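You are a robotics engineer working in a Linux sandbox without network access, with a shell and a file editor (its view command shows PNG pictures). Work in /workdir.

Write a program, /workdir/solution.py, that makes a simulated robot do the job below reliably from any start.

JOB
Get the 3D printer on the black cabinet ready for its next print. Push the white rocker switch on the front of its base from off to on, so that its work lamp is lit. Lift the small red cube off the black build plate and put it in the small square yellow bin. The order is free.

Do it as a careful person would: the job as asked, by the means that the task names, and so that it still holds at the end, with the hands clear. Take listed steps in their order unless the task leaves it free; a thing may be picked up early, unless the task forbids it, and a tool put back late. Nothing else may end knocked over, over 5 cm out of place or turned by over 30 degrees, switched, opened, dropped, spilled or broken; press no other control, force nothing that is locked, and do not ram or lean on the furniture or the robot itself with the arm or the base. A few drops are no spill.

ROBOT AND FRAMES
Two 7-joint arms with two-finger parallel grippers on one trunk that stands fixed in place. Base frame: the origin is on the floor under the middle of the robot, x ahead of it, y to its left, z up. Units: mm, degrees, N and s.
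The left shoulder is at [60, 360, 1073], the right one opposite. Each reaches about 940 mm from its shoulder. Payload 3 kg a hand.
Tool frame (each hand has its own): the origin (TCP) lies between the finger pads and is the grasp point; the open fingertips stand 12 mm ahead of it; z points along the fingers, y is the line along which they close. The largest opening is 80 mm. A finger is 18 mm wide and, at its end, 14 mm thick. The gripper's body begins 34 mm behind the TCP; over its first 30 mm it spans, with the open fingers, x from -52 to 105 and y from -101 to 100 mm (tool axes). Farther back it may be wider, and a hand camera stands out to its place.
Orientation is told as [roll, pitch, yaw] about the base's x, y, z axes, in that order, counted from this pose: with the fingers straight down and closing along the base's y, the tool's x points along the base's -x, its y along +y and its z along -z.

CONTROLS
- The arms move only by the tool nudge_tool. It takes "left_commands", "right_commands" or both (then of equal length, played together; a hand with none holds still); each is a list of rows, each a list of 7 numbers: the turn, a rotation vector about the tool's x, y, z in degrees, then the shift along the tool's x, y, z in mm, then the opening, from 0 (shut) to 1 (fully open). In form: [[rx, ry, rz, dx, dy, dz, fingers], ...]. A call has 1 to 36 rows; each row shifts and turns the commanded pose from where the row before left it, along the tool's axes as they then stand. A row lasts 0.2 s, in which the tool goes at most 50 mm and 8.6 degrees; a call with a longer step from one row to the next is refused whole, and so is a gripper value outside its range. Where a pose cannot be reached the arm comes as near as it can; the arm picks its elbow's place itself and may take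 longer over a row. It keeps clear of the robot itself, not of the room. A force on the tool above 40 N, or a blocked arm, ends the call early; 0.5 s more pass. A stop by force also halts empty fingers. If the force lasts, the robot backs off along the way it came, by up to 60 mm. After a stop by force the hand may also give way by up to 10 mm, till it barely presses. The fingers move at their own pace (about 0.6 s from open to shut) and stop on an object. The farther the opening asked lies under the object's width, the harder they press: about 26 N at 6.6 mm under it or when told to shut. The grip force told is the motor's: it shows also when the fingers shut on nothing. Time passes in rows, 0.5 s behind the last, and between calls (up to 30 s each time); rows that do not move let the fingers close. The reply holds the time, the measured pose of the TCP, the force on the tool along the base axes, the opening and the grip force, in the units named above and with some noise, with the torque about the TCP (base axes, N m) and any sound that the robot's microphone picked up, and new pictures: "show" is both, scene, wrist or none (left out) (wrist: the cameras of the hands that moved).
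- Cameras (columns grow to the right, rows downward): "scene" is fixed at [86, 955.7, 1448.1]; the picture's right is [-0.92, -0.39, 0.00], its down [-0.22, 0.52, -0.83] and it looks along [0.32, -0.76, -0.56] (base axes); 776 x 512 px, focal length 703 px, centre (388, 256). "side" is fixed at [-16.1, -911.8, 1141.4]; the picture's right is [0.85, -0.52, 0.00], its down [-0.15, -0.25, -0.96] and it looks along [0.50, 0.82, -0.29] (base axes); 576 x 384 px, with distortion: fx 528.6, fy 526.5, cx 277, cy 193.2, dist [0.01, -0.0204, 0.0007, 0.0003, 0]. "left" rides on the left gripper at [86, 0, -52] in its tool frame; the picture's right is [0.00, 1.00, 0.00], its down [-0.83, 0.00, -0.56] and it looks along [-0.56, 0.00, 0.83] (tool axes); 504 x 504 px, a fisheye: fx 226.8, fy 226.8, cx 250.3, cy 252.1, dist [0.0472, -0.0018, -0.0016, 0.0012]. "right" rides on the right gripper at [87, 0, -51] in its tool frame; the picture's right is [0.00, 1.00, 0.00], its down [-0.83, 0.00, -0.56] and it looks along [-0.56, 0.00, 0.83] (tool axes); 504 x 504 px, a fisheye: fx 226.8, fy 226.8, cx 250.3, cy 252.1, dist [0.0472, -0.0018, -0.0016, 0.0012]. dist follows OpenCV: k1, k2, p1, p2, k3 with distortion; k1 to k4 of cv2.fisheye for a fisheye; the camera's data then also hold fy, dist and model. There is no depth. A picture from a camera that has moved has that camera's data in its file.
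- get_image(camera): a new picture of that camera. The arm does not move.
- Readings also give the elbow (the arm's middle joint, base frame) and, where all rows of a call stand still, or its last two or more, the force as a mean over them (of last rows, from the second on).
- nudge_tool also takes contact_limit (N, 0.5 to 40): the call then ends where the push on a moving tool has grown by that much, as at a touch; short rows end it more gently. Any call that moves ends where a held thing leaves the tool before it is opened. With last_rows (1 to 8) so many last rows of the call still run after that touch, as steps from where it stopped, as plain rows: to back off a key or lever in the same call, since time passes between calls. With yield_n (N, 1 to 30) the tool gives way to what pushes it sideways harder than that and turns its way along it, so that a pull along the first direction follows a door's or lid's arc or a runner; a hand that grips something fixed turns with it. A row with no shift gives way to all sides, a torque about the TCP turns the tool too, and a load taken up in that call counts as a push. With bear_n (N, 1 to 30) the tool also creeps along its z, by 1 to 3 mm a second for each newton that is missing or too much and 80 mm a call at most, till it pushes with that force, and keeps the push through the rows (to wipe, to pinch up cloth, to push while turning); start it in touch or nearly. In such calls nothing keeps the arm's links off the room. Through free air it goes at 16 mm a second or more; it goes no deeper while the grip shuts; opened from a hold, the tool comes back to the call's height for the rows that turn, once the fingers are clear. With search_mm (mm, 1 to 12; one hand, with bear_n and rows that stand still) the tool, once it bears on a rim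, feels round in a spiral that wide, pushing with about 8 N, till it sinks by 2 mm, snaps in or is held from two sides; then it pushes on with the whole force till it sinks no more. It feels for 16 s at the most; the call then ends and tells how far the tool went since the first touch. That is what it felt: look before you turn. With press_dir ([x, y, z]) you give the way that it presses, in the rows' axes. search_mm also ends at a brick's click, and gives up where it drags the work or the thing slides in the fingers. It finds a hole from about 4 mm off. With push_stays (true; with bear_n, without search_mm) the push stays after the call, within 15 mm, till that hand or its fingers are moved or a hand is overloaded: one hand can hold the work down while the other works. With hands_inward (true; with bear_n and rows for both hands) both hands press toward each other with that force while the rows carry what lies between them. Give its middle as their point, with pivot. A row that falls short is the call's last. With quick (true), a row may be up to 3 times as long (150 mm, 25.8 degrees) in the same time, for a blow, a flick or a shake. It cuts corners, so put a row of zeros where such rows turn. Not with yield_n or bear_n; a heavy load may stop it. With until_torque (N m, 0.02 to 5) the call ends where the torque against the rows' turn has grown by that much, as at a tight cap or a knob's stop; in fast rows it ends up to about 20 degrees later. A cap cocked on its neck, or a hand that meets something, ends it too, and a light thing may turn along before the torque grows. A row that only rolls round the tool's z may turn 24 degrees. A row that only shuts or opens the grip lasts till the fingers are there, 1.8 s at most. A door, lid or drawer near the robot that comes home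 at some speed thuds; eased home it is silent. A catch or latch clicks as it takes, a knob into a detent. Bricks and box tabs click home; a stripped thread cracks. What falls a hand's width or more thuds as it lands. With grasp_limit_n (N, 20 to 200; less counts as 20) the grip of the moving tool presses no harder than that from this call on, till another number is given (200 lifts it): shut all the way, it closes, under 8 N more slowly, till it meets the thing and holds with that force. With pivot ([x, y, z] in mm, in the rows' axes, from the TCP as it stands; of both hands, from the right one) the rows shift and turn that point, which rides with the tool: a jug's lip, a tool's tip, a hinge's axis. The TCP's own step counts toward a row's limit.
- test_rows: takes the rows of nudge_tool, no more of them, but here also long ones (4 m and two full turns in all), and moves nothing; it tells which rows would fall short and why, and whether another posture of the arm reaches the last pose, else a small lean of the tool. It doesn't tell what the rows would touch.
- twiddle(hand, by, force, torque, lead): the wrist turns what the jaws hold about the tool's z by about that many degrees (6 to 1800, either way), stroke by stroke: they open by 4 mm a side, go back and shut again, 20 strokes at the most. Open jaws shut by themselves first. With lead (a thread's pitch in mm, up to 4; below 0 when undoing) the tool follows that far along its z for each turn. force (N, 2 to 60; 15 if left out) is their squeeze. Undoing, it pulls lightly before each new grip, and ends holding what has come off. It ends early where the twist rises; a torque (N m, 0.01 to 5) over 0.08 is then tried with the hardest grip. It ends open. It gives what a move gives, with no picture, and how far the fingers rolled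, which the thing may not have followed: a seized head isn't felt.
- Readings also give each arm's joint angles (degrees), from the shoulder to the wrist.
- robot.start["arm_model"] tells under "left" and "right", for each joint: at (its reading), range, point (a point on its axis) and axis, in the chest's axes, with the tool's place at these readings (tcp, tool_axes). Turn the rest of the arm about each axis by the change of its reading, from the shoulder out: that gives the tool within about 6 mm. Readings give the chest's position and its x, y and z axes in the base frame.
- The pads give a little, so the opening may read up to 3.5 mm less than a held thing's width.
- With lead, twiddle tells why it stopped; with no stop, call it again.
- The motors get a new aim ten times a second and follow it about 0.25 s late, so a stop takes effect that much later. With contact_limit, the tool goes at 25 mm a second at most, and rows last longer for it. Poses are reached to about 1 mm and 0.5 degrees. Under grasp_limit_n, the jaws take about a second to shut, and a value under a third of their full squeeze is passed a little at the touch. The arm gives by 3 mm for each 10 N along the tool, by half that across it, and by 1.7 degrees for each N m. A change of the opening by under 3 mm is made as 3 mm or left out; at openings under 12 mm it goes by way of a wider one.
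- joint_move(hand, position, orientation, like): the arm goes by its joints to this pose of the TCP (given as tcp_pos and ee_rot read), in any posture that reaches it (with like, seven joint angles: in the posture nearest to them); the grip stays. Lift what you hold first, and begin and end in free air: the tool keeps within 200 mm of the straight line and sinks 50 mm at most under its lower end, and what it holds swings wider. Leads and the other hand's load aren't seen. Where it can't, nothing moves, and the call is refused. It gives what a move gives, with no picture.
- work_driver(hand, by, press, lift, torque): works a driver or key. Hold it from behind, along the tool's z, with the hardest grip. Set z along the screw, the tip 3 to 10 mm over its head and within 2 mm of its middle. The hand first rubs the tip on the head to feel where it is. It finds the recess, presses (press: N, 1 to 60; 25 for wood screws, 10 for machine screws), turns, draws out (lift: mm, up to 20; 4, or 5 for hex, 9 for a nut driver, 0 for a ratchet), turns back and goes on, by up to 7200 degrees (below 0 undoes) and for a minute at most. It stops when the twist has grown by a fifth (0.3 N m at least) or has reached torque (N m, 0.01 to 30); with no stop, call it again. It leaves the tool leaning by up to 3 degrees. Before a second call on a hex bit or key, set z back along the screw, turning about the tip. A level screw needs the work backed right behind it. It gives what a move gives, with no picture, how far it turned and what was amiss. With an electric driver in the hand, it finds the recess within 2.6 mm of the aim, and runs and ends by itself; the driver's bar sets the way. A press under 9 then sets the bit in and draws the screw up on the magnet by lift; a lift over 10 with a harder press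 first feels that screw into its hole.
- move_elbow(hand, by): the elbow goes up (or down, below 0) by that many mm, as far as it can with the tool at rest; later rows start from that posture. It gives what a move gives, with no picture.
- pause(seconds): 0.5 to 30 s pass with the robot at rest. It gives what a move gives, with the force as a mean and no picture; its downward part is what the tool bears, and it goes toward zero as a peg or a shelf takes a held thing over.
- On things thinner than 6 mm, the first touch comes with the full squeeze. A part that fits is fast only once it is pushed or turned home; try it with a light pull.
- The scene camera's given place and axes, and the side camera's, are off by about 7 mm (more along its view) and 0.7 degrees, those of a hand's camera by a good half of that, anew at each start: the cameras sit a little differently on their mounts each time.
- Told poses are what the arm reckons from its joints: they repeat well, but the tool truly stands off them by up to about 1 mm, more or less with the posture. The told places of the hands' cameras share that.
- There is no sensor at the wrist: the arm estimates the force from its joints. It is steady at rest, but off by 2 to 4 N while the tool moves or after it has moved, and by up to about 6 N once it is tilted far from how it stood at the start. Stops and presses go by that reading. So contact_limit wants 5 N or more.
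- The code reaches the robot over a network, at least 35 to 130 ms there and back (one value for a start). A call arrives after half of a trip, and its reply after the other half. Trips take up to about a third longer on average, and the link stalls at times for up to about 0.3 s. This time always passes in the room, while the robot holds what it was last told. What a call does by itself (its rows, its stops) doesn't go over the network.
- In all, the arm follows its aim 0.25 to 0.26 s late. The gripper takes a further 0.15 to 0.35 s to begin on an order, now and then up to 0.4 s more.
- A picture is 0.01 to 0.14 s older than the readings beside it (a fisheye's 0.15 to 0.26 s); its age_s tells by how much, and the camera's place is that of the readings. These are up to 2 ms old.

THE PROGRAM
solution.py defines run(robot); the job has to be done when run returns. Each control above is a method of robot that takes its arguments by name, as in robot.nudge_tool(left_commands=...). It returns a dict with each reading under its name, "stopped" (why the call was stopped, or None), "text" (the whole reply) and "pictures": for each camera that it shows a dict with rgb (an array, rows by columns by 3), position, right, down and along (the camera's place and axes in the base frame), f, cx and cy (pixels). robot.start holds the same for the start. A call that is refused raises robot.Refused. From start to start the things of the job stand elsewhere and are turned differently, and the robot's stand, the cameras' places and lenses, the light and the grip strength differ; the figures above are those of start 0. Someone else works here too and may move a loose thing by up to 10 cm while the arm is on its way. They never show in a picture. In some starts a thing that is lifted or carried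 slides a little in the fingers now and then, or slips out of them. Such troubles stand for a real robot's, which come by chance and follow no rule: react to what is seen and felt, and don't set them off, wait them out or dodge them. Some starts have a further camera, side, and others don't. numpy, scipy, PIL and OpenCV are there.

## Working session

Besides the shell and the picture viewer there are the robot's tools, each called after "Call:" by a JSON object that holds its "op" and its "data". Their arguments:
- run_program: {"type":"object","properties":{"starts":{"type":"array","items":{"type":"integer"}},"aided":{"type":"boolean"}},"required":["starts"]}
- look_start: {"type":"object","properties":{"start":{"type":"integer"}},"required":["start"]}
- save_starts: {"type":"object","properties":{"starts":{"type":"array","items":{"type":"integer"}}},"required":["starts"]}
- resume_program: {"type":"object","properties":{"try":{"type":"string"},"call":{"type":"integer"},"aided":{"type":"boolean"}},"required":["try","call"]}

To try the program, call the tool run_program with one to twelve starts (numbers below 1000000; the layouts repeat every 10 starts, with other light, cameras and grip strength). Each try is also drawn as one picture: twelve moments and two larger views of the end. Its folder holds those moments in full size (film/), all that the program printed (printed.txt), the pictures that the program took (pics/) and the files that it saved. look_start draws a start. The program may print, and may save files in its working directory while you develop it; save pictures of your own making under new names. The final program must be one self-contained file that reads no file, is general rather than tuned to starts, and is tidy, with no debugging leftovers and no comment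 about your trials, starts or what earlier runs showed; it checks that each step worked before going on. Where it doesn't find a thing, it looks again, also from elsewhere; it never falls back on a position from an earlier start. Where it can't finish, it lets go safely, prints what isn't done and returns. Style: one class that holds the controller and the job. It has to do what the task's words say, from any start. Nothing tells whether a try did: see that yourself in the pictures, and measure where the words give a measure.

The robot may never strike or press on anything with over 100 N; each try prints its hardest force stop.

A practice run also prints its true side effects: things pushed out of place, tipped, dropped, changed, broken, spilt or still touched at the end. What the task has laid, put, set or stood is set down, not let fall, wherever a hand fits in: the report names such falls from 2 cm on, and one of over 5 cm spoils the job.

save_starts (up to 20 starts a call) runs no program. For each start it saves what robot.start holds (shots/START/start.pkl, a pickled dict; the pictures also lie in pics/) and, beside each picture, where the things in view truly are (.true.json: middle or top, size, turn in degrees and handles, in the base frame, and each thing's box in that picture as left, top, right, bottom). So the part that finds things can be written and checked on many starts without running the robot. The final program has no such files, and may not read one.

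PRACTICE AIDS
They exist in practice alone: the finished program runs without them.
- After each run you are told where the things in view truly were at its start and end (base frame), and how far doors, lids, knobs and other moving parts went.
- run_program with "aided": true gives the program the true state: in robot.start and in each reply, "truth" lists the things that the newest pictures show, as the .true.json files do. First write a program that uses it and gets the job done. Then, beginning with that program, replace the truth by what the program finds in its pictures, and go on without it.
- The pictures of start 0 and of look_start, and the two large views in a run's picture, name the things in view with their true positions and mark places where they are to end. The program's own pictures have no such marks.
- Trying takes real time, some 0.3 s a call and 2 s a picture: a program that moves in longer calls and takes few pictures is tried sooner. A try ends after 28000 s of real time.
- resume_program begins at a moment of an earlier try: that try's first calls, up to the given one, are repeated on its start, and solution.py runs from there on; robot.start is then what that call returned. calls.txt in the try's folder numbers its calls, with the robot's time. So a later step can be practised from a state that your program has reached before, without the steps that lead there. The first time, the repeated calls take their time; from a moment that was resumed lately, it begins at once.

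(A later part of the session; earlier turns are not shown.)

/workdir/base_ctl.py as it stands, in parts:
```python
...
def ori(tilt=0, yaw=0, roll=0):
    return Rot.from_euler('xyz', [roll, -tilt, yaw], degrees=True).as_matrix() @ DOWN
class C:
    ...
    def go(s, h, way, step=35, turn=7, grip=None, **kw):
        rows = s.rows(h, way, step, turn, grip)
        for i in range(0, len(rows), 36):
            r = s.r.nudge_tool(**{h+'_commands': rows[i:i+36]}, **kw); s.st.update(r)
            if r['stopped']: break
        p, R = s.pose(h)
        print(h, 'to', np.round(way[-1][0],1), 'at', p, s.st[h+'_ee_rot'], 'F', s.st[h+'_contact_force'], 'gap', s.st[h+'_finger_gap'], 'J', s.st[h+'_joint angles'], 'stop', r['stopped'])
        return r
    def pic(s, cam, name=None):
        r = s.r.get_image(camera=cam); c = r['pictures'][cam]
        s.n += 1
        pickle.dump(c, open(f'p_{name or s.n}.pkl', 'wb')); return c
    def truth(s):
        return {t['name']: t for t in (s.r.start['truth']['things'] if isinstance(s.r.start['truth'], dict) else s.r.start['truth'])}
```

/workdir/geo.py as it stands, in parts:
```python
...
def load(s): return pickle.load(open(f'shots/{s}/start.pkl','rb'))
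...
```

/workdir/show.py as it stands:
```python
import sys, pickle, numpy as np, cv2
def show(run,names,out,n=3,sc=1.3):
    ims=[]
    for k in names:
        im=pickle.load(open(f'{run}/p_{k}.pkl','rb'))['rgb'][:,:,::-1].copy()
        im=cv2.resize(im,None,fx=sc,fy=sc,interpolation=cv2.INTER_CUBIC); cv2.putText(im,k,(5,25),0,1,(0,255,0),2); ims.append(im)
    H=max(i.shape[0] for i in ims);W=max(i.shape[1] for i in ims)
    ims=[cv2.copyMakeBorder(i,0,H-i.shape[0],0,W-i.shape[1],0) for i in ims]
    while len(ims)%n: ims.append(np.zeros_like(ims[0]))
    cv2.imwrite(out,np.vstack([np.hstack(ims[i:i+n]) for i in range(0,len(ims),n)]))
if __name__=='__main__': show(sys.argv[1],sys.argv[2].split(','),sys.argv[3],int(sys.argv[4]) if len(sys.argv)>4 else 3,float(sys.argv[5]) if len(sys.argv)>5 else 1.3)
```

Call:
{"op": "run_program", "data": {"starts": [1], "aided": true}}

```text
start 1: the program ran to its end; ended at 54 s after 53 calls; force stops 0; side effects: none; picture: runs/004_start1/film.png
truly, at the start (base frame, mm): three-d printer light switch middle [575.0, -100.0, 651.0], turned to -12.0 degrees (shut -12.0, open 12.0); test cube middle [763.0, 30.0, 747.0], turned -90.0 degrees; printed bin middle [584.0, 305.0, 620.0], turned -18.0 degrees; filament feed tube middle [744.0, -252.0, 1018.0]; print head cable middle [727.0, 75.0, 905.0]; print head middle [716.0, -120.0, 831.0], slid to -0.0 (shut -14.0, open 280.0); filament dryer dry button middle [721.0, -347.0, 812.0], slid to -0.0 (shut 0.0, open 3.0); three-d printer file button middle [596.0, -224.0, 665.0], slid to -0.0 (shut 0.0, open 3.0); three-d printer print button middle [596.0, -186.0, 665.0], slid to -0.0 (shut 0.0, open 3.0); three-d printer purge button middle [578.0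, -224.0, 649.0], slid to -0.0 (shut 0.0, open 3.0); three-d printer heat button middle [578.0, -186.0, 649.0], slid to -0.0 (shut 0.0, open 3.0); soldering mat middle [455.0, -508.0, 763.0], turned -89.0 degrees; printer gantry middle [787.0, 108.0, 814.0], slid to -0.0 (shut -16.0, open 240.0); masking tape roll middle [533.0, -300.0, 620.0], turned 60.0 degrees; tape scrap middle [476.0, -137.0, 600.0], turned -15.0 degrees; magnetic hook middle [327.0, -380.0, 651.0], turned -90.0 degrees
truly, at the end (base frame, mm): three-d printer light switch middle [575.0, -100.0, 651.0], turned to -12.0 degrees (shut -12.0, open 12.0); test cube middle [570.0, 305.0, 616.0], turned -89.0 degrees; printed bin middle [584.0, 305.0, 620.0], turned -18.0 degrees; three-d printer power switch middle [650.0, 236.0, 646.0], turned to 12.0 degrees (shut -12.0, open 12.0); black camera lead middle [734.0, 319.0, 642.0]; orange camera lead middle [733.0, 317.0, 634.0]; tied coil of cable middle [729.0, 322.0, 607.0], turned -86.0 degrees; printer gantry middle [787.0, 108.0, 814.0], slid to -0.0 (shut -16.0, open 240.0); print head cable middle [727.0, 75.0, 905.0]; soldering mat middle [455.0, -508.0, 763.0], turned -89.0 degrees; filament feed tube middle [744.0, -252.0, 1018.0]; three-d printer belt knob middle [491.0, 34.0, 672.0], turned to 135.0 degrees (shut 0.0, open 270.0); tape scrap middle [511.0, 11.0, 600.0], turned -65.0 degrees; filament dryer heat dial middle [716.0, -507.0, 812.0], turned to 0.0 degrees (shut 0.0, open 120.0); build plate middle [844.0, 30.0, 733.0], turned -90.0 degrees; print head middle [716.0, -120.0, 831.0], slid to -0.0 (shut -14.0, open 280.0)
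truly, parts that move: three-d printer light switch turns from -12 (shut) to 12 (open) degrees: -12 at the start, -12 to -9.1 on the way, -12 at the end; print head slides from -14 (shut) to 280 (open) mm: -0 at the start, -0 to -0 on the way, -0 at the end; filament dryer dry button slides from 0 (shut) to 3 (open) mm: -0 at the start, -0 to -0 on the way, -0 at the end; three-d printer file button slides from 0 (shut) to 3 (open) mm: -0 at the start, -0 to -0 on the way, -0 at the end; three-d printer print button slides from 0 (shut) to 3 (open) mm: -0 at the start, -0 to -0 on the way, -0 at the end; three-d printer purge button slides from 0 (shut) to 3 (open) mm: -0 at the start, -0 to -0 on the way, -0 at the end; three-d printer heat button slides from 0 (shut) to 3 (open) mm: -0 at the start, -0 to -0 on the way, -0 at the end; printer gantry slides from -16 (shut) to 240 (open) mm: -0 at the start, -0 to -0 on the way, -0 at the end

chest axes: [[1.0, 0.0, 0.0], [0.0, 1.0, 0.0], [0.0, 0.0, 1.0]]
[751.0, 29.3, 757.0] [-1.1, 1.1, -0.9] [-0.03, -0.22, -0.25] 24.2 41.8
   EXTRA ["left joints allow a turn about the tool's z of: [360.0, -140.0]"] ['stopped', 'text', "left joints allow a turn about the tool's z of", 'truth', 'pictures']
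[750.8, 29.3, 758.2] [-0.5, 2.6, -1.2] [-0.08, -0.21, -0.08] 24.2 41.7
   EXTRA ["left joints allow a turn about the tool's z of: [360.0, -140.0]"] ['stopped', 'text', "left joints allow a turn about the tool's z of", 'truth', 'pictures']
[751.1, 29.4, 759.3] [-0.4, 1.9, -0.7] [-0.16, -0.27, -0.2] 24.2 41.9
   EXTRA ["left joints allow a turn about the tool's z of: [360.0, -220.0]"] ['stopped', 'text', "left joints allow a turn about the tool's z of", 'truth', 'pictures']
[750.2, 29.0, 760.2] [-0.1, 0.9, -0.3] [-0.08, -0.13, -0.14] 24.2 42.2
   EXTRA ["left joints allow a turn about the tool's z of: [360.0, -220.0]"] ['stopped', 'text', "left joints allow a turn about the tool's z of", 'truth', 'pictures']
[749.9, 29.1, 761.4] [0.2, 0.6, -1.0] [-0.05, -0.11, -0.14] 24.2 42.0
   EXTRA ["left joints allow a turn about the tool's z of: [360.0, -220.0]"] ['stopped', 'text', "left joints allow a turn about the tool's z of", 'truth', 'pictures']
left to [700.  30. 778.] at [699.6  30.1 779.1] [-0.5, -52.9, 0.1] F [0.3, 0.7, 0.0] gap 24.2 J [73.7, 71.9, -51.4, 106.5, -5.2, -18.4, 71.0] stop None
left to [584. 305. 760.] at [583.6 304.8 759.4] [-0.2, -20.2, -0.1] F [0.8, 1.0, 0.7] gap 24.2 J [18.7, 35.8, -22.1, 131.8, -62.6, -13.5, 66.7] stop None
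left to [576. 305. 680.] at [576.5 305.8 680.4] [0.2, -19.8, -0.1] F [0.1, 1.7, 0.9] gap 24.2 J [29.9, 53.2, -31.3, 127.1, -51.3, -25.5, 66.1] stop None
left to [576. 305. 620.] at [576.1 305.6 638.6] [0.2, -19.8, 0.4] F [2.0, 0.4, 0.4] gap 24.0 J [30.3, 60.7, -30.4, 123.2, -45.5, -28.0, 64.6] stop stopped in row 17 (left hand): the force on the tool changed by as much as was asked; the commanded pose now lies on the row's line, as far along as the tool got
   EXTRA ["left joints allow a turn about the tool's z of: [280.0, -180.0]"] ['stopped', 'text', "left joints allow a turn about the tool's z of", 'truth', 'pictures']
left to [576. 305. 700.] at [575.5 305.8 700.1] [-0.3, -20.1, 0.0] F [-1.3, 0.7, -1.1] gap 34.1 J [28.2, 48.8, -30.0, 129.6, -51.6, -23.9, 63.8] stop None
left to [604. 305. 800.] at [603.5 304.2 800.6] [0.0, 0.1, -0.1] F [0.3, 1.0, -0.3] gap 80.1 J [-27.7, 32.0, 31.2, 125.5, -32.8, 30.6, 28.3] stop None
```

```bash
cd /workdir; grep -v "joints allow a turn about the tool's z of: \[[-0-9., ]*\]\"\] \[" runs/004_start1/printed.txt | cut -c1-170 | head -34; python3 show.py runs/004_start1 a0,a2,l1,l2,l3,l4,l6,l7 v/a.png 4 0.95
```

```text
right to [ 565. -100.  720.] at [ 564.9 -100.4  720.6] [0.0, 7.9, -0.1] F [-0.1, -0.1, -0.2] gap 0.0 J [17.4, 42.5, 8.7, 113.6, -5.0, 31.6, 28.7] stop None
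right to [ 575.5 -100.   690. ] at [575.5 -99.9 689.6] [0.0, 7.9, -0.1] F [-1.8, -0.3, -0.4] gap 0.0 J [17.8, 47.9, 7.9, 109.3, -5.4, 30.5, 28.4] stop None
right to [ 575.5 -100.   674. ] at [575.9 -99.7 673.4] [0.0, 7.9, -0.1] F [-1.1, 1.7, 0.2] gap 0.0 J [18.1, 50.2, 7.6, 108.0, -5.6, 29.5, 28.4] stop None
[575.5, -100.0, 672.1] [-0.4, 1.2, -0.2] [-0.27, -0.1, 0.26]
[575.6, -99.9, 672.4] [-0.4, 1.2, -0.2] [-0.27, -0.1, 0.26]
[575.8, -99.8, 671.4] [-0.2, 0.3, -0.1] [-0.21, -0.08, 0.25]
[575.7, -99.9, 670.4] [-0.3, 0.1, 0.2] [-0.18, -0.05, 0.29]
[575.9, -99.9, 670.0] [-1.1, -0.3, 1.4] [-0.15, -0.09, 0.29]
[575.9, -99.9, 670.0] [-1.4, -0.6, 2.4] [-0.15, -0.08, 0.29]
[576.0, -99.8, 669.9] [-2.4, -1.0, 4.8] [-0.17, -0.1, 0.28]
[576.0, -99.9, 669.9] [-3.7, -1.7, 7.2] [-0.17, -0.13, 0.29]
[576.0, -99.9, 669.9] [-3.9, -1.9, 7.4] [-0.15, -0.13, 0.3]
[575.8, -99.7, 669.7] [-5.3, -2.6, 10.2] [-0.13, -0.19, 0.31]
[575.9, -99.7, 669.6] [-4.2, -2.4, 11.4] [-0.14, -0.22, 0.32]
[575.9, -99.7, 669.6] [-5.7, -3.1, 14.1] [-0.16, -0.28, 0.33]
[575.9, -99.7, 669.5] [-6.6, -3.5, 15.7] [-0.15, -0.32, 0.33]
right to [ 575.5 -100.   690. ] at [ 575.3 -100.3  684.1] [-0.2, 8.9, 0.0] F [0.1, 1.4, -1.2] gap 0.0 J [17.7, 48.9, 8.0, 108.2, -5.2, 31.6, 28.0] stop None
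right to [ 565. -100.  720.] at [ 565.4 -100.5  719.5] [0.1, 7.9, 0.0] F [-0.6, 0.5, -0.8] gap 0.0 J [17.5, 42.6, 8.6, 113.6, -4.8, 31.4, 28.4] stop None
right to [ 450 -330 1000] at [ 450.1 -330.9 1000.1] [0.1, 0.2, 0.1] F [-0.3, -1.0, 0.3] gap 0.0 J [6.1, -21.7, -1.9, 152.7, -0.7, 49.2, 4.7] stop None
left to [620.  30. 850.] at [619.6  28.8 850.8] [-0.4, -52.9, 0.2] F [-1.2, 0.8, 0.8] gap 80.1 J [90.1, 60.4, -59.4, 126.3, -8.3, -19.4, 72.8] stop None
left to [680.  30. 810.] at [680.8  31.  809.6] [0.2, -53.1, -0.1] F [-0.9, 0.1, -0.3] gap 80.1 J [78.3, 67.6, -54.2, 112.7, -7.7, -18.2, 72.3] stop None
left to [705.  30. 785.] at [704.9  31.1 784.5] [0.3, -53.1, -0.1] F [-1.3, 1.2, 0.0] gap 48.0 J [73.6, 71.8, -52.2, 105.9, -7.0, -17.3, 72.4] stop None
left to [752.  30. 755.] at [752.   29.5 755.4] [0.3, -53.0, -0.1] F [-1.1, 2.5, 0.0] gap 48.0 J [64.9, 77.5, -49.4, 92.2, -6.8, -13.7, 71.4] stop None
time_s: 33.4
left_tcp_pos: [752.0, 29.3, 755.5]
left_ee_rot: [0.3, -53.1, -0.1]
left_contact_force: [-1.1, 2.4, 0.1]
left_mean force: [-1.08, 2.39, 0.13]
left_wrist_torque: [-0.2, -0.18, -0.09]
left_finger_gap: 24.2
left_grasp_force: 42.3
left_joint angles: [64.9, 77.5, -49.4, 92.2, -6.8, -13.7, 71.4]
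left_elbow: [253.1, 97.1, 1089.0]
right_tcp_pos: [451.2, -330.4, 1000.2]
```

View /workdir/v/a.png

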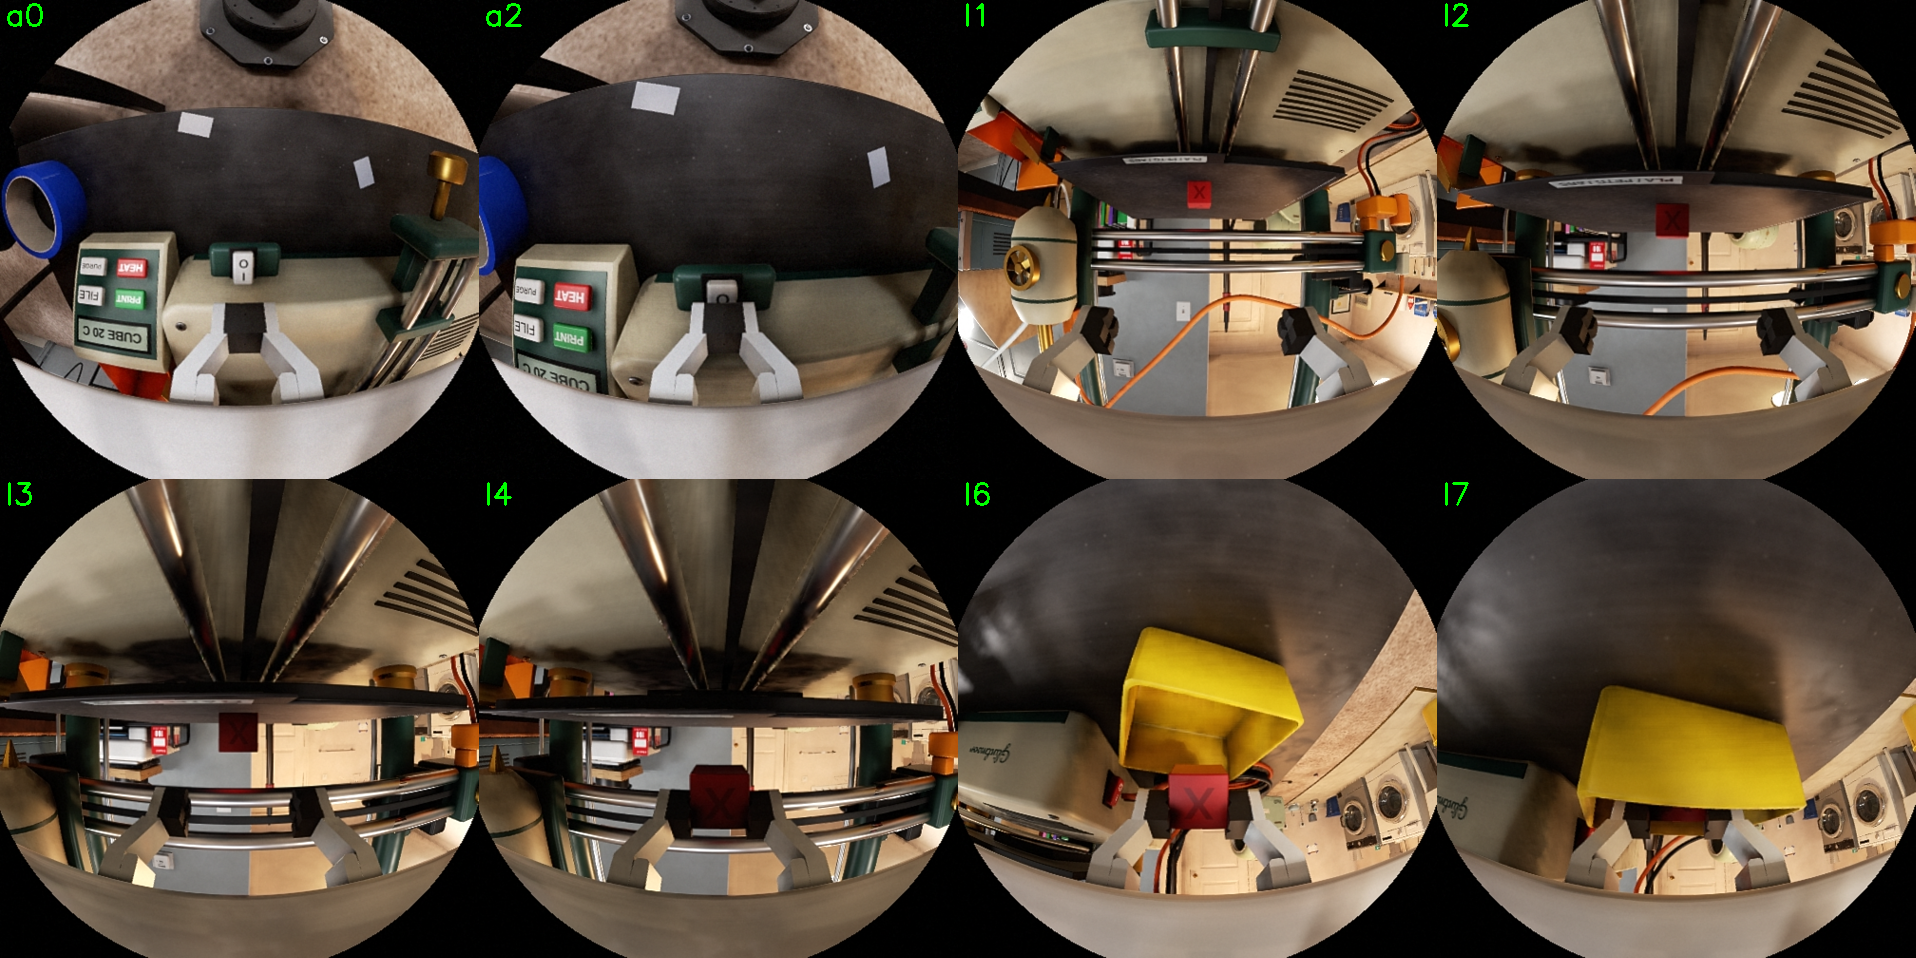

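```bash
cd /workdir; cat base_ctl.py > solution.py; cat >> solution.py <<'E'
def extra(r):
    return [l for l in r['text'].split('\n') if not l.startswith(('left_','right_','chest','time','right joints','left joints'))]
def now(r):
    return [t['now'] for t in r['truth'] if 'light switch' in t['name']]
def run(robot):
    c = C(robot)
    T = c.truth(); sw = np.array(T['three-d printer light switch']['pivot'])
    c.go('right', [([520,sw[1],900], ori()), ([565,sw[1],720], ori())], grip=0); c.pic('right','a0'); c.pic('scene','s0')
    for a in (0,-8):
        R = ori(a)
        c.go('right', [([570,sw[1],680], R)], step=10)
        c.go('right', [([570,sw[1],674], R)], step=3)
        print('wall probe', a)
        c.go('right', [([590,sw[1],674], R)], step=1, contact_limit=6)
        c.go('right', [([570,sw[1],680], R)], step=10)
    for a, x in ((-8,574.5),):
        R = ori(a)
        c.go('right', [([x,sw[1],680], R)], step=10)
        c.go('right', [([x,sw[1],672], R)], step=3)
        for i in range(14):
            r = robot.nudge_tool(right_commands=[[0,0,0,*map(float,R.T@[0,0,-1.3]),0]], show='wrist'); c.st.update(r)
            print(r['right_tcp_pos'], r['right_contact_force'], r['right_wrist_torque'], now(r), extra(r))
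            if r['right_contact_force'][2] > 33 or (now(r) and now(r)[0]>9): break
        c.go('right', [([x,sw[1],700], R)], step=10)
    c.go('right', [([565,sw[1],720], ori())]);c.go('right', [([565,sw[1],720], ori())]); c.pic('right','a1'); c.pic('scene','s1')
E
```

```text
(no output)
```

Call:
{"op": "run_program", "data": {"starts": [1], "aided": true}}

```text
start 1: the program ran to its end; ended at 31 s after 32 calls; force stops 0; side effects: none; picture: runs/005_start1/film.png
truly, at the start (base frame, mm): three-d printer light switch middle [575.0, -100.0, 651.0], turned to -12.0 degrees (shut -12.0, open 12.0); test cube middle [763.0, 30.0, 747.0], turned -90.0 degrees; printed bin middle [584.0, 305.0, 620.0], turned -18.0 degrees; filament feed tube middle [744.0, -252.0, 1018.0]; print head cable middle [727.0, 75.0, 905.0]; print head middle [716.0, -120.0, 831.0], slid to -0.0 (shut -14.0, open 280.0); filament dryer dry button middle [721.0, -347.0, 812.0], slid to -0.0 (shut 0.0, open 3.0); three-d printer file button middle [596.0, -224.0, 665.0], slid to -0.0 (shut 0.0, open 3.0); three-d printer print button middle [596.0, -186.0, 665.0], slid to -0.0 (shut 0.0, open 3.0); three-d printer purge button middle [578.0, -224.0, 649.0], slid to -0.0 (shut 0.0, open 3.0); three-d printer heat button middle [578.0, -186.0, 649.0], slid to -0.0 (shut 0.0, open 3.0); soldering mat middle [455.0, -508.0, 763.0], turned -89.0 degrees; printer gantry middle [787.0, 108.0, 814.0], slid to -0.0 (shut -16.0, open 240.0); masking tape roll middle [533.0, -300.0, 620.0], turned 60.0 degrees; tape scrap middle [476.0, -137.0, 600.0], turned -15.0 degrees; magnetic hook middle [327.0, -380.0, 651.0], turned -90.0 degrees
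truly, at the end (base frame, mm): three-d printer light switch middle [577.0, -100.0, 651.0], turned to 12.0 degrees (shut -12.0, open 12.0); test cube middle [763.0, 30.0, 747.0], turned -90.0 degrees; printed bin middle [584.0, 305.0, 620.0], turned -18.0 degrees; three-d printer print button middle [596.0, -186.0, 665.0], slid to -0.0 (shut 0.0, open 3.0); three-d printer heat button middle [578.0, -186.0, 649.0], slid to -0.0 (shut 0.0, open 3.0); three-d printer file button middle [596.0, -224.0, 665.0], slid to -0.0 (shut 0.0, open 3.0); three-d printer purge button middle [578.0, -224.0, 649.0], slid to -0.0 (shut 0.0, open 3.0); tape scrap middle [476.0, -137.0, 600.0], turned -15.0 degrees; three-d printer belt knob middle [491.0, 34.0, 672.0], turned to 135.0 degrees (shut 0.0, open 270.0); tape scrap middle [511.0, 11.0, 600.0], turned -65.0 degrees; print head middle [716.0, -120.0, 831.0], slid to -0.0 (shut -14.0, open 280.0); purge bin middle [725.0, -212.0, 660.0], turned -90.0 degrees; masking tape roll middle [533.0, -300.0, 620.0], turned 60.0 degrees; black cabinet top drawer middle [664.0, 37.0, 520.0], slid to 0.0 (shut 0.0, open 360.0); print head cable middle [727.0, 75.0, 905.0]; filament dryer dry button middle [721.0, -347.0, 812.0], slid to -0.0 (shut 0.0, open 3.0)
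truly, parts that move: three-d printer light switch turns from -12 (shut) to 12 (open) degrees: -12 at the start, -12 to 12 on the way, 12 at the end; print head slides from -14 (shut) to 280 (open) mm: -0 at the start, -0 to -0 on the way, -0 at the end; filament dryer dry button slides from 0 (shut) to 3 (open) mm: -0 at the start, -0 to -0 on the way, -0 at the end; three-d printer file button slides from 0 (shut) to 3 (open) mm: -0 at the start, -0 to -0 on the way, -0 at the end; three-d printer print button slides from 0 (shut) to 3 (open) mm: -0 at the start, -0 to -0 on the way, -0 at the end; three-d printer purge button slides from 0 (shut) to 3 (open) mm: -0 at the start, -0 to -0 on the way, -0 at the end; three-d printer heat button slides from 0 (shut) to 3 (open) mm: -0 at the start, -0 to -0 on the way, -0 at the end; printer gantry slides from -16 (shut) to 240 (open) mm: -0 at the start, -0 to -0 on the way, -0 at the end
8, 0.1] F [-1.1, -0.6, -0.8] gap 0.0 J [17.0, 48.8, 8.8, 109.8, -7.4, 29.1, 29.9] stop None
right to [ 570. -100.  674.] at [ 570.  -100.7  673.6] [0.0, 7.7, 0.0] F [-1.5, -1.2, 0.8] gap 0.0 J [17.0, 49.7, 8.6, 109.4, -7.5, 28.6, 29.8] stop None
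wall probe -8
right to [ 590. -100.  674.] at [ 576.6 -101.1  673.4] [0.0, 7.7, 0.0] F [-1.7, 0.4, 0.6] gap 0.0 J [16.8, 50.4, 8.6, 108.0, -7.4, 29.3, 29.5] stop stopped in row 11 (right hand): the force on the tool changed by as much as was asked; the commanded pose now lies on the row's line, as far along as the tool got
right to [ 570. -100.  680.] at [570.  -99.2 680. ] [-0.1, 8.1, 0.0] F [-0.6, 0.0, -1.3] gap 0.0 J [17.0, 49.0, 8.8, 109.4, -7.2, 29.8, 29.8] stop None
right to [ 574.5 -100.   680. ] at [ 574.6 -100.3  680.4] [-0.1, 8.2, 0.0] F [-1.8, 0.7, -0.1] gap 0.0 J [16.8, 49.3, 8.8, 108.6, -7.2, 30.3, 29.5] stop None
right to [ 574.5 -100.   672. ] at [ 574.8 -100.2  671.8] [-0.2, 8.2, 0.0] F [0.0, 0.5, 0.8] gap 0.0 J [16.9, 50.6, 8.6, 107.7, -7.3, 29.9, 29.5] stop None
[574.8, -100.3, 670.6] [0.3, 0.4, -0.4] [-0.14, 0.06, 0.19] [-12.0] []
[575.0, -100.2, 670.0] [-1.1, 0.8, 1.6] [-0.22, 0.0, 0.17] [-11.6] []
[575.1, -100.2, 669.8] [-2.2, 0.3, 4.6] [-0.26, -0.02, 0.18] [-10.7] []
[575.8, -100.2, 669.1] [-1.0, 0.6, 5.5] [-0.31, -0.09, 0.14] [-4.8] []
[575.8, -100.1, 668.8] [-3.0, -0.4, 7.4] [-0.22, -0.06, 0.18] [-3.2] []
[575.8, -100.1, 668.7] [-4.4, -0.5, 11.9] [-0.31, -0.24, 0.14] [-2.2] []
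[575.8, -100.1, 668.6] [-5.8, -1.0, 14.4] [-0.32, -0.3, 0.14] [-1.4] []
[575.7, -100.0, 667.4] [-7.0, -2.2, 15.8] [-0.12, -0.26, 0.1] [7.6] []
[575.7, -100.0, 667.4] [-8.5, -3.1, 19.9] [-0.17, -0.15, 0.12] [7.5] []
[575.7, -100.0, 667.4] [-9.6, -3.6, 22.7] [-0.19, -0.18, 0.1] [7.5] []
[575.7, -100.0, 667.4] [-10.5, -4.2, 25.4] [-0.17, -0.1, 0.12] [7.5] []
[575.7, -100.0, 667.4] [-12.9, -5.3, 29.8] [-0.19, -0.28, 0.09] [7.5] []
[575.7, -100.0, 667.4] [-14.0, -5.9, 32.6] [-0.2, -0.3, 0.08] [7.5] []
[575.7, -100.0, 667.4] [-14.9, -6.4, 35.3] [-0.19, -0.16, 0.09] [7.5] []
right to [ 574.5 -100.   700. ] at [573.6 -99.9 685. ] [0.2, 8.5, 0.0] F [0.1, 1.3, -0.7] gap 0.0 J [16.4, 48.6, 9.2, 109.0, -6.7, 30.7, 29.0] stop None
right to [ 565. -100.  720.] at [ 565.2 -100.   721.1] [0.0, 0.0, -0.2] F [-1.0, 0.8, -1.7] gap 0.0 J [20.9, 40.9, 5.3, 118.7, -9.7, 20.8, 34.2] stop None
right to [ 565. -100.  720.] at [564.8 -99.6 720. ] [0.0, 0.1, 0.4] F [0.3, -0.2, -0.3] gap 0.0 J [20.8, 41.1, 5.4, 118.6, -9.9, 20.9, 33.7] stop None
```

```bash
cd /workdir; cut -c1-130 runs/005_start1/printed.txt | head -6; python3 - <<'E'
import pickle,cv2,numpy as np
L=lambda k:pickle.load(open(f'/workdir/runs/005_start1/p_{k}.pkl','rb'))['rgb'][:,:,::-1]
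z=lambda im:cv2.resize(im[215:315,205:305],(504,504),interpolation=cv2.INTER_CUBIC)
f=lambda im:cv2.resize(im,(764,504))
cv2.imwrite('/workdir/v/a.png',np.vstack([np.hstack([L('a0'),z(L('a0')),f(L('s0'))]),np.hstack([L('a1'),z(L('a1')),f(L('s1'))])]))
E
```

```text
right to [ 565. -100.  720.] at [ 565.1 -100.4  719.7] [0.0, 0.2, -0.1] F [-0.4, -0.2, -0.5] gap 0.0 J [20.6, 41.1, 5.6, 118.5, -1
right to [ 570. -100.  680.] at [569.9 -99.9 680.2] [0.1, -0.2, 0.0] F [-0.5, 0.4, -0.4] gap 0.0 J [21.5, 47.3, 4.4, 114.8, -10.4,
right to [ 570. -100.  674.] at [570.2 -99.7 674.3] [0.1, -0.2, 0.0] F [-0.2, 0.4, -0.2] gap 0.0 J [21.6, 48.3, 4.2, 114.3, -10.5,
wall probe 0
right to [ 590. -100.  674.] at [ 577.9 -100.3  674.6] [0.0, 0.2, 0.0] F [-1.2, 0.1, -1.3] gap 0.0 J [21.1, 48.9, 4.5, 112.6, -10.
right to [ 570. -100.  680.] at [570.2 -99.7 679.8] [0.0, 0.2, -0.1] F [-0.1, 0.1, -0.8] gap 0.0 J [21.5, 47.5, 4.4, 114.5, -10.3,
```

View /workdir/v/a.png

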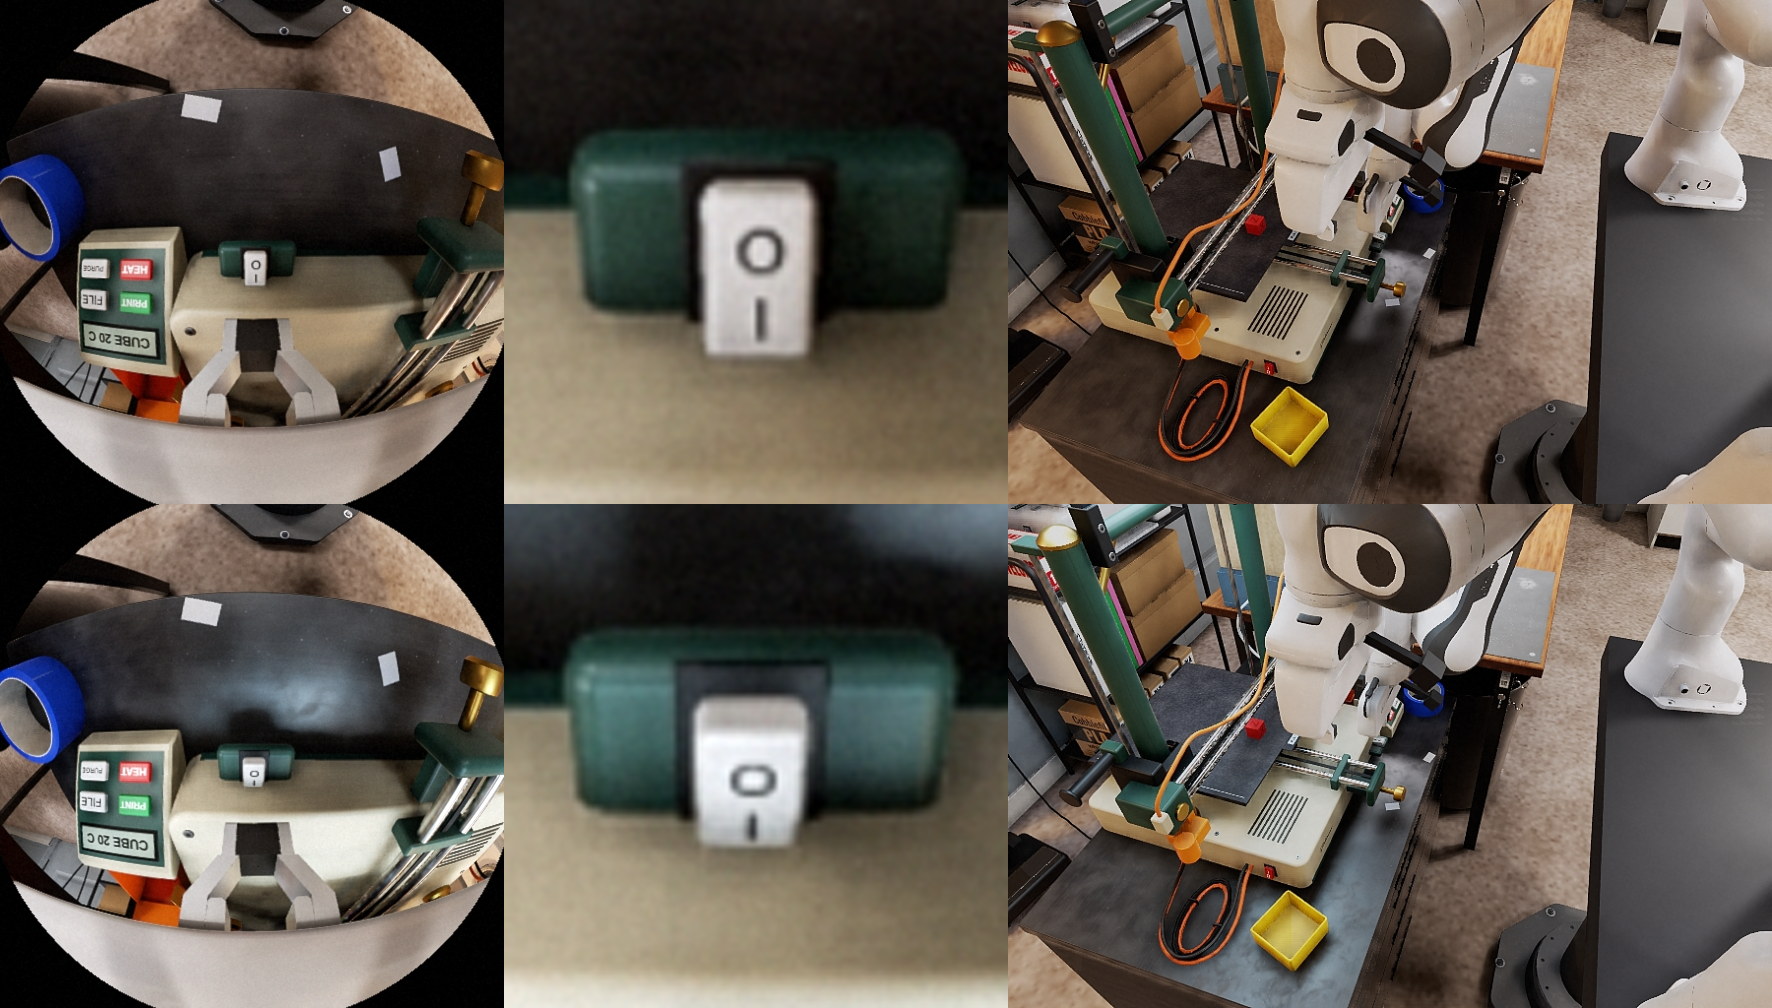

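```bash
cd /workdir; sed 's/^        print(h, .to.*$/        s.log.append((h, np.round(way[-1][0]).tolist(), p.tolist(), s.st[h+"_finger_gap"], (r["stopped"] or "")[:90], [l for l in r["text"].split("\\n") if not l.startswith(("left","right","chest","time","stopped"))]))/; s/s.n=0/s.n=0; s.log=[]/' base_ctl.py > solution.py; cat >> solution.py <<'E'
def run(robot):
    c = C(robot)
    T = c.truth(); sw = np.array(T['three-d printer light switch']['pivot'])
    def see(h, name):
        r = robot.get_image(camera=h); pickle.dump(r['pictures'][h], open(f'p_{name}.pkl','wb'))
        for t in r['truth']: T[t['name']] = t
        c.log.append((name, T['test cube']['centre'], T['test cube']['yaw'], T['printed bin']['centre'], T['printed bin']['yaw'], T['three-d printer light switch']['now']))
    c.go('right', [([500,-200,960], ori(15))]); c.go('left', [([500,200,960], ori(15))]); see('right','sr'); see('left','sl')
    c.go('right', [(sw+[-15,0,150], ori())]); see('right','a0')
    R = ori(-8)
    c.go('right', [(sw+[0,0,80], R)], grip=0); see('right','a1')
    c.go('right', [(sw+[-5,0,45], R)], step=10); see('right','a2')
    c.go('right', [(sw+[-4.5,0,25], R)], step=4)
    c.go('right', [(sw+[-3,0,13], R)], step=1.5, contact_limit=14)
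    c.go('right', [(sw+[-5,0,45], R)], step=10); see('right','a3')
    c.go('right', [(sw+[-40,0,150], ori()), ([480,-260,960], ori())])
    cu = np.array(T['test cube']['centre']); R = ori(53)
    c.go('left', [(cu+[-170,40,190], ori(25))]); see('left','l0')
    cu = np.array(T['test cube']['centre'])
    c.go('left', [(cu+[-110,0,130], R)]); see('left','l1')
    c.go('left', [(cu+[-85,0,70], R)]); see('left','l2')
    cu = np.array(T['test cube']['centre'])
    c.go('left', [(cu+[-45,0,22], R)], grip=.6, step=15)
    c.go('left', [(cu+[-11,0,8], R)], step=5, contact_limit=8)
    r = robot.nudge_tool(left_commands=[[0,0,0,0,0,0,0]]*2); c.st.update(r); c.grip['left']=0
    c.go('left', [(cu+[-15,0,14], R),(cu+[-60,0,28], R)], step=8); see('left','l3')
    c.go('left', [(cu+[-120,0,35], ori(45)), (cu+[-130,80,10], ori(20))], step=20); see('left','l4')
    b = np.array(T['printed bin']['centre']); R = ori(20,-75)
    c.go('left', [([b[0],b[1],750], R)], step=20); see('left','l5')
    b = np.array(T['printed bin']['centre'])
    c.go('left', [([b[0],b[1],680], R)], step=10); see('left','l6')
    c.go('left', [([b[0],b[1],620], R)], step=3, contact_limit=6); see('left','l7')
    r = robot.nudge_tool(left_commands=[[0,0,0,0,0,0,.43]]*2); c.st.update(r); c.grip['left']=.43
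    c.go('left', [([b[0],b[1],780], ori(0,-75))], step=15); see('left','l8')
    open('log.txt','w').write('\n'.join(map(str,c.log)))
E
```

```text
(no output)
```

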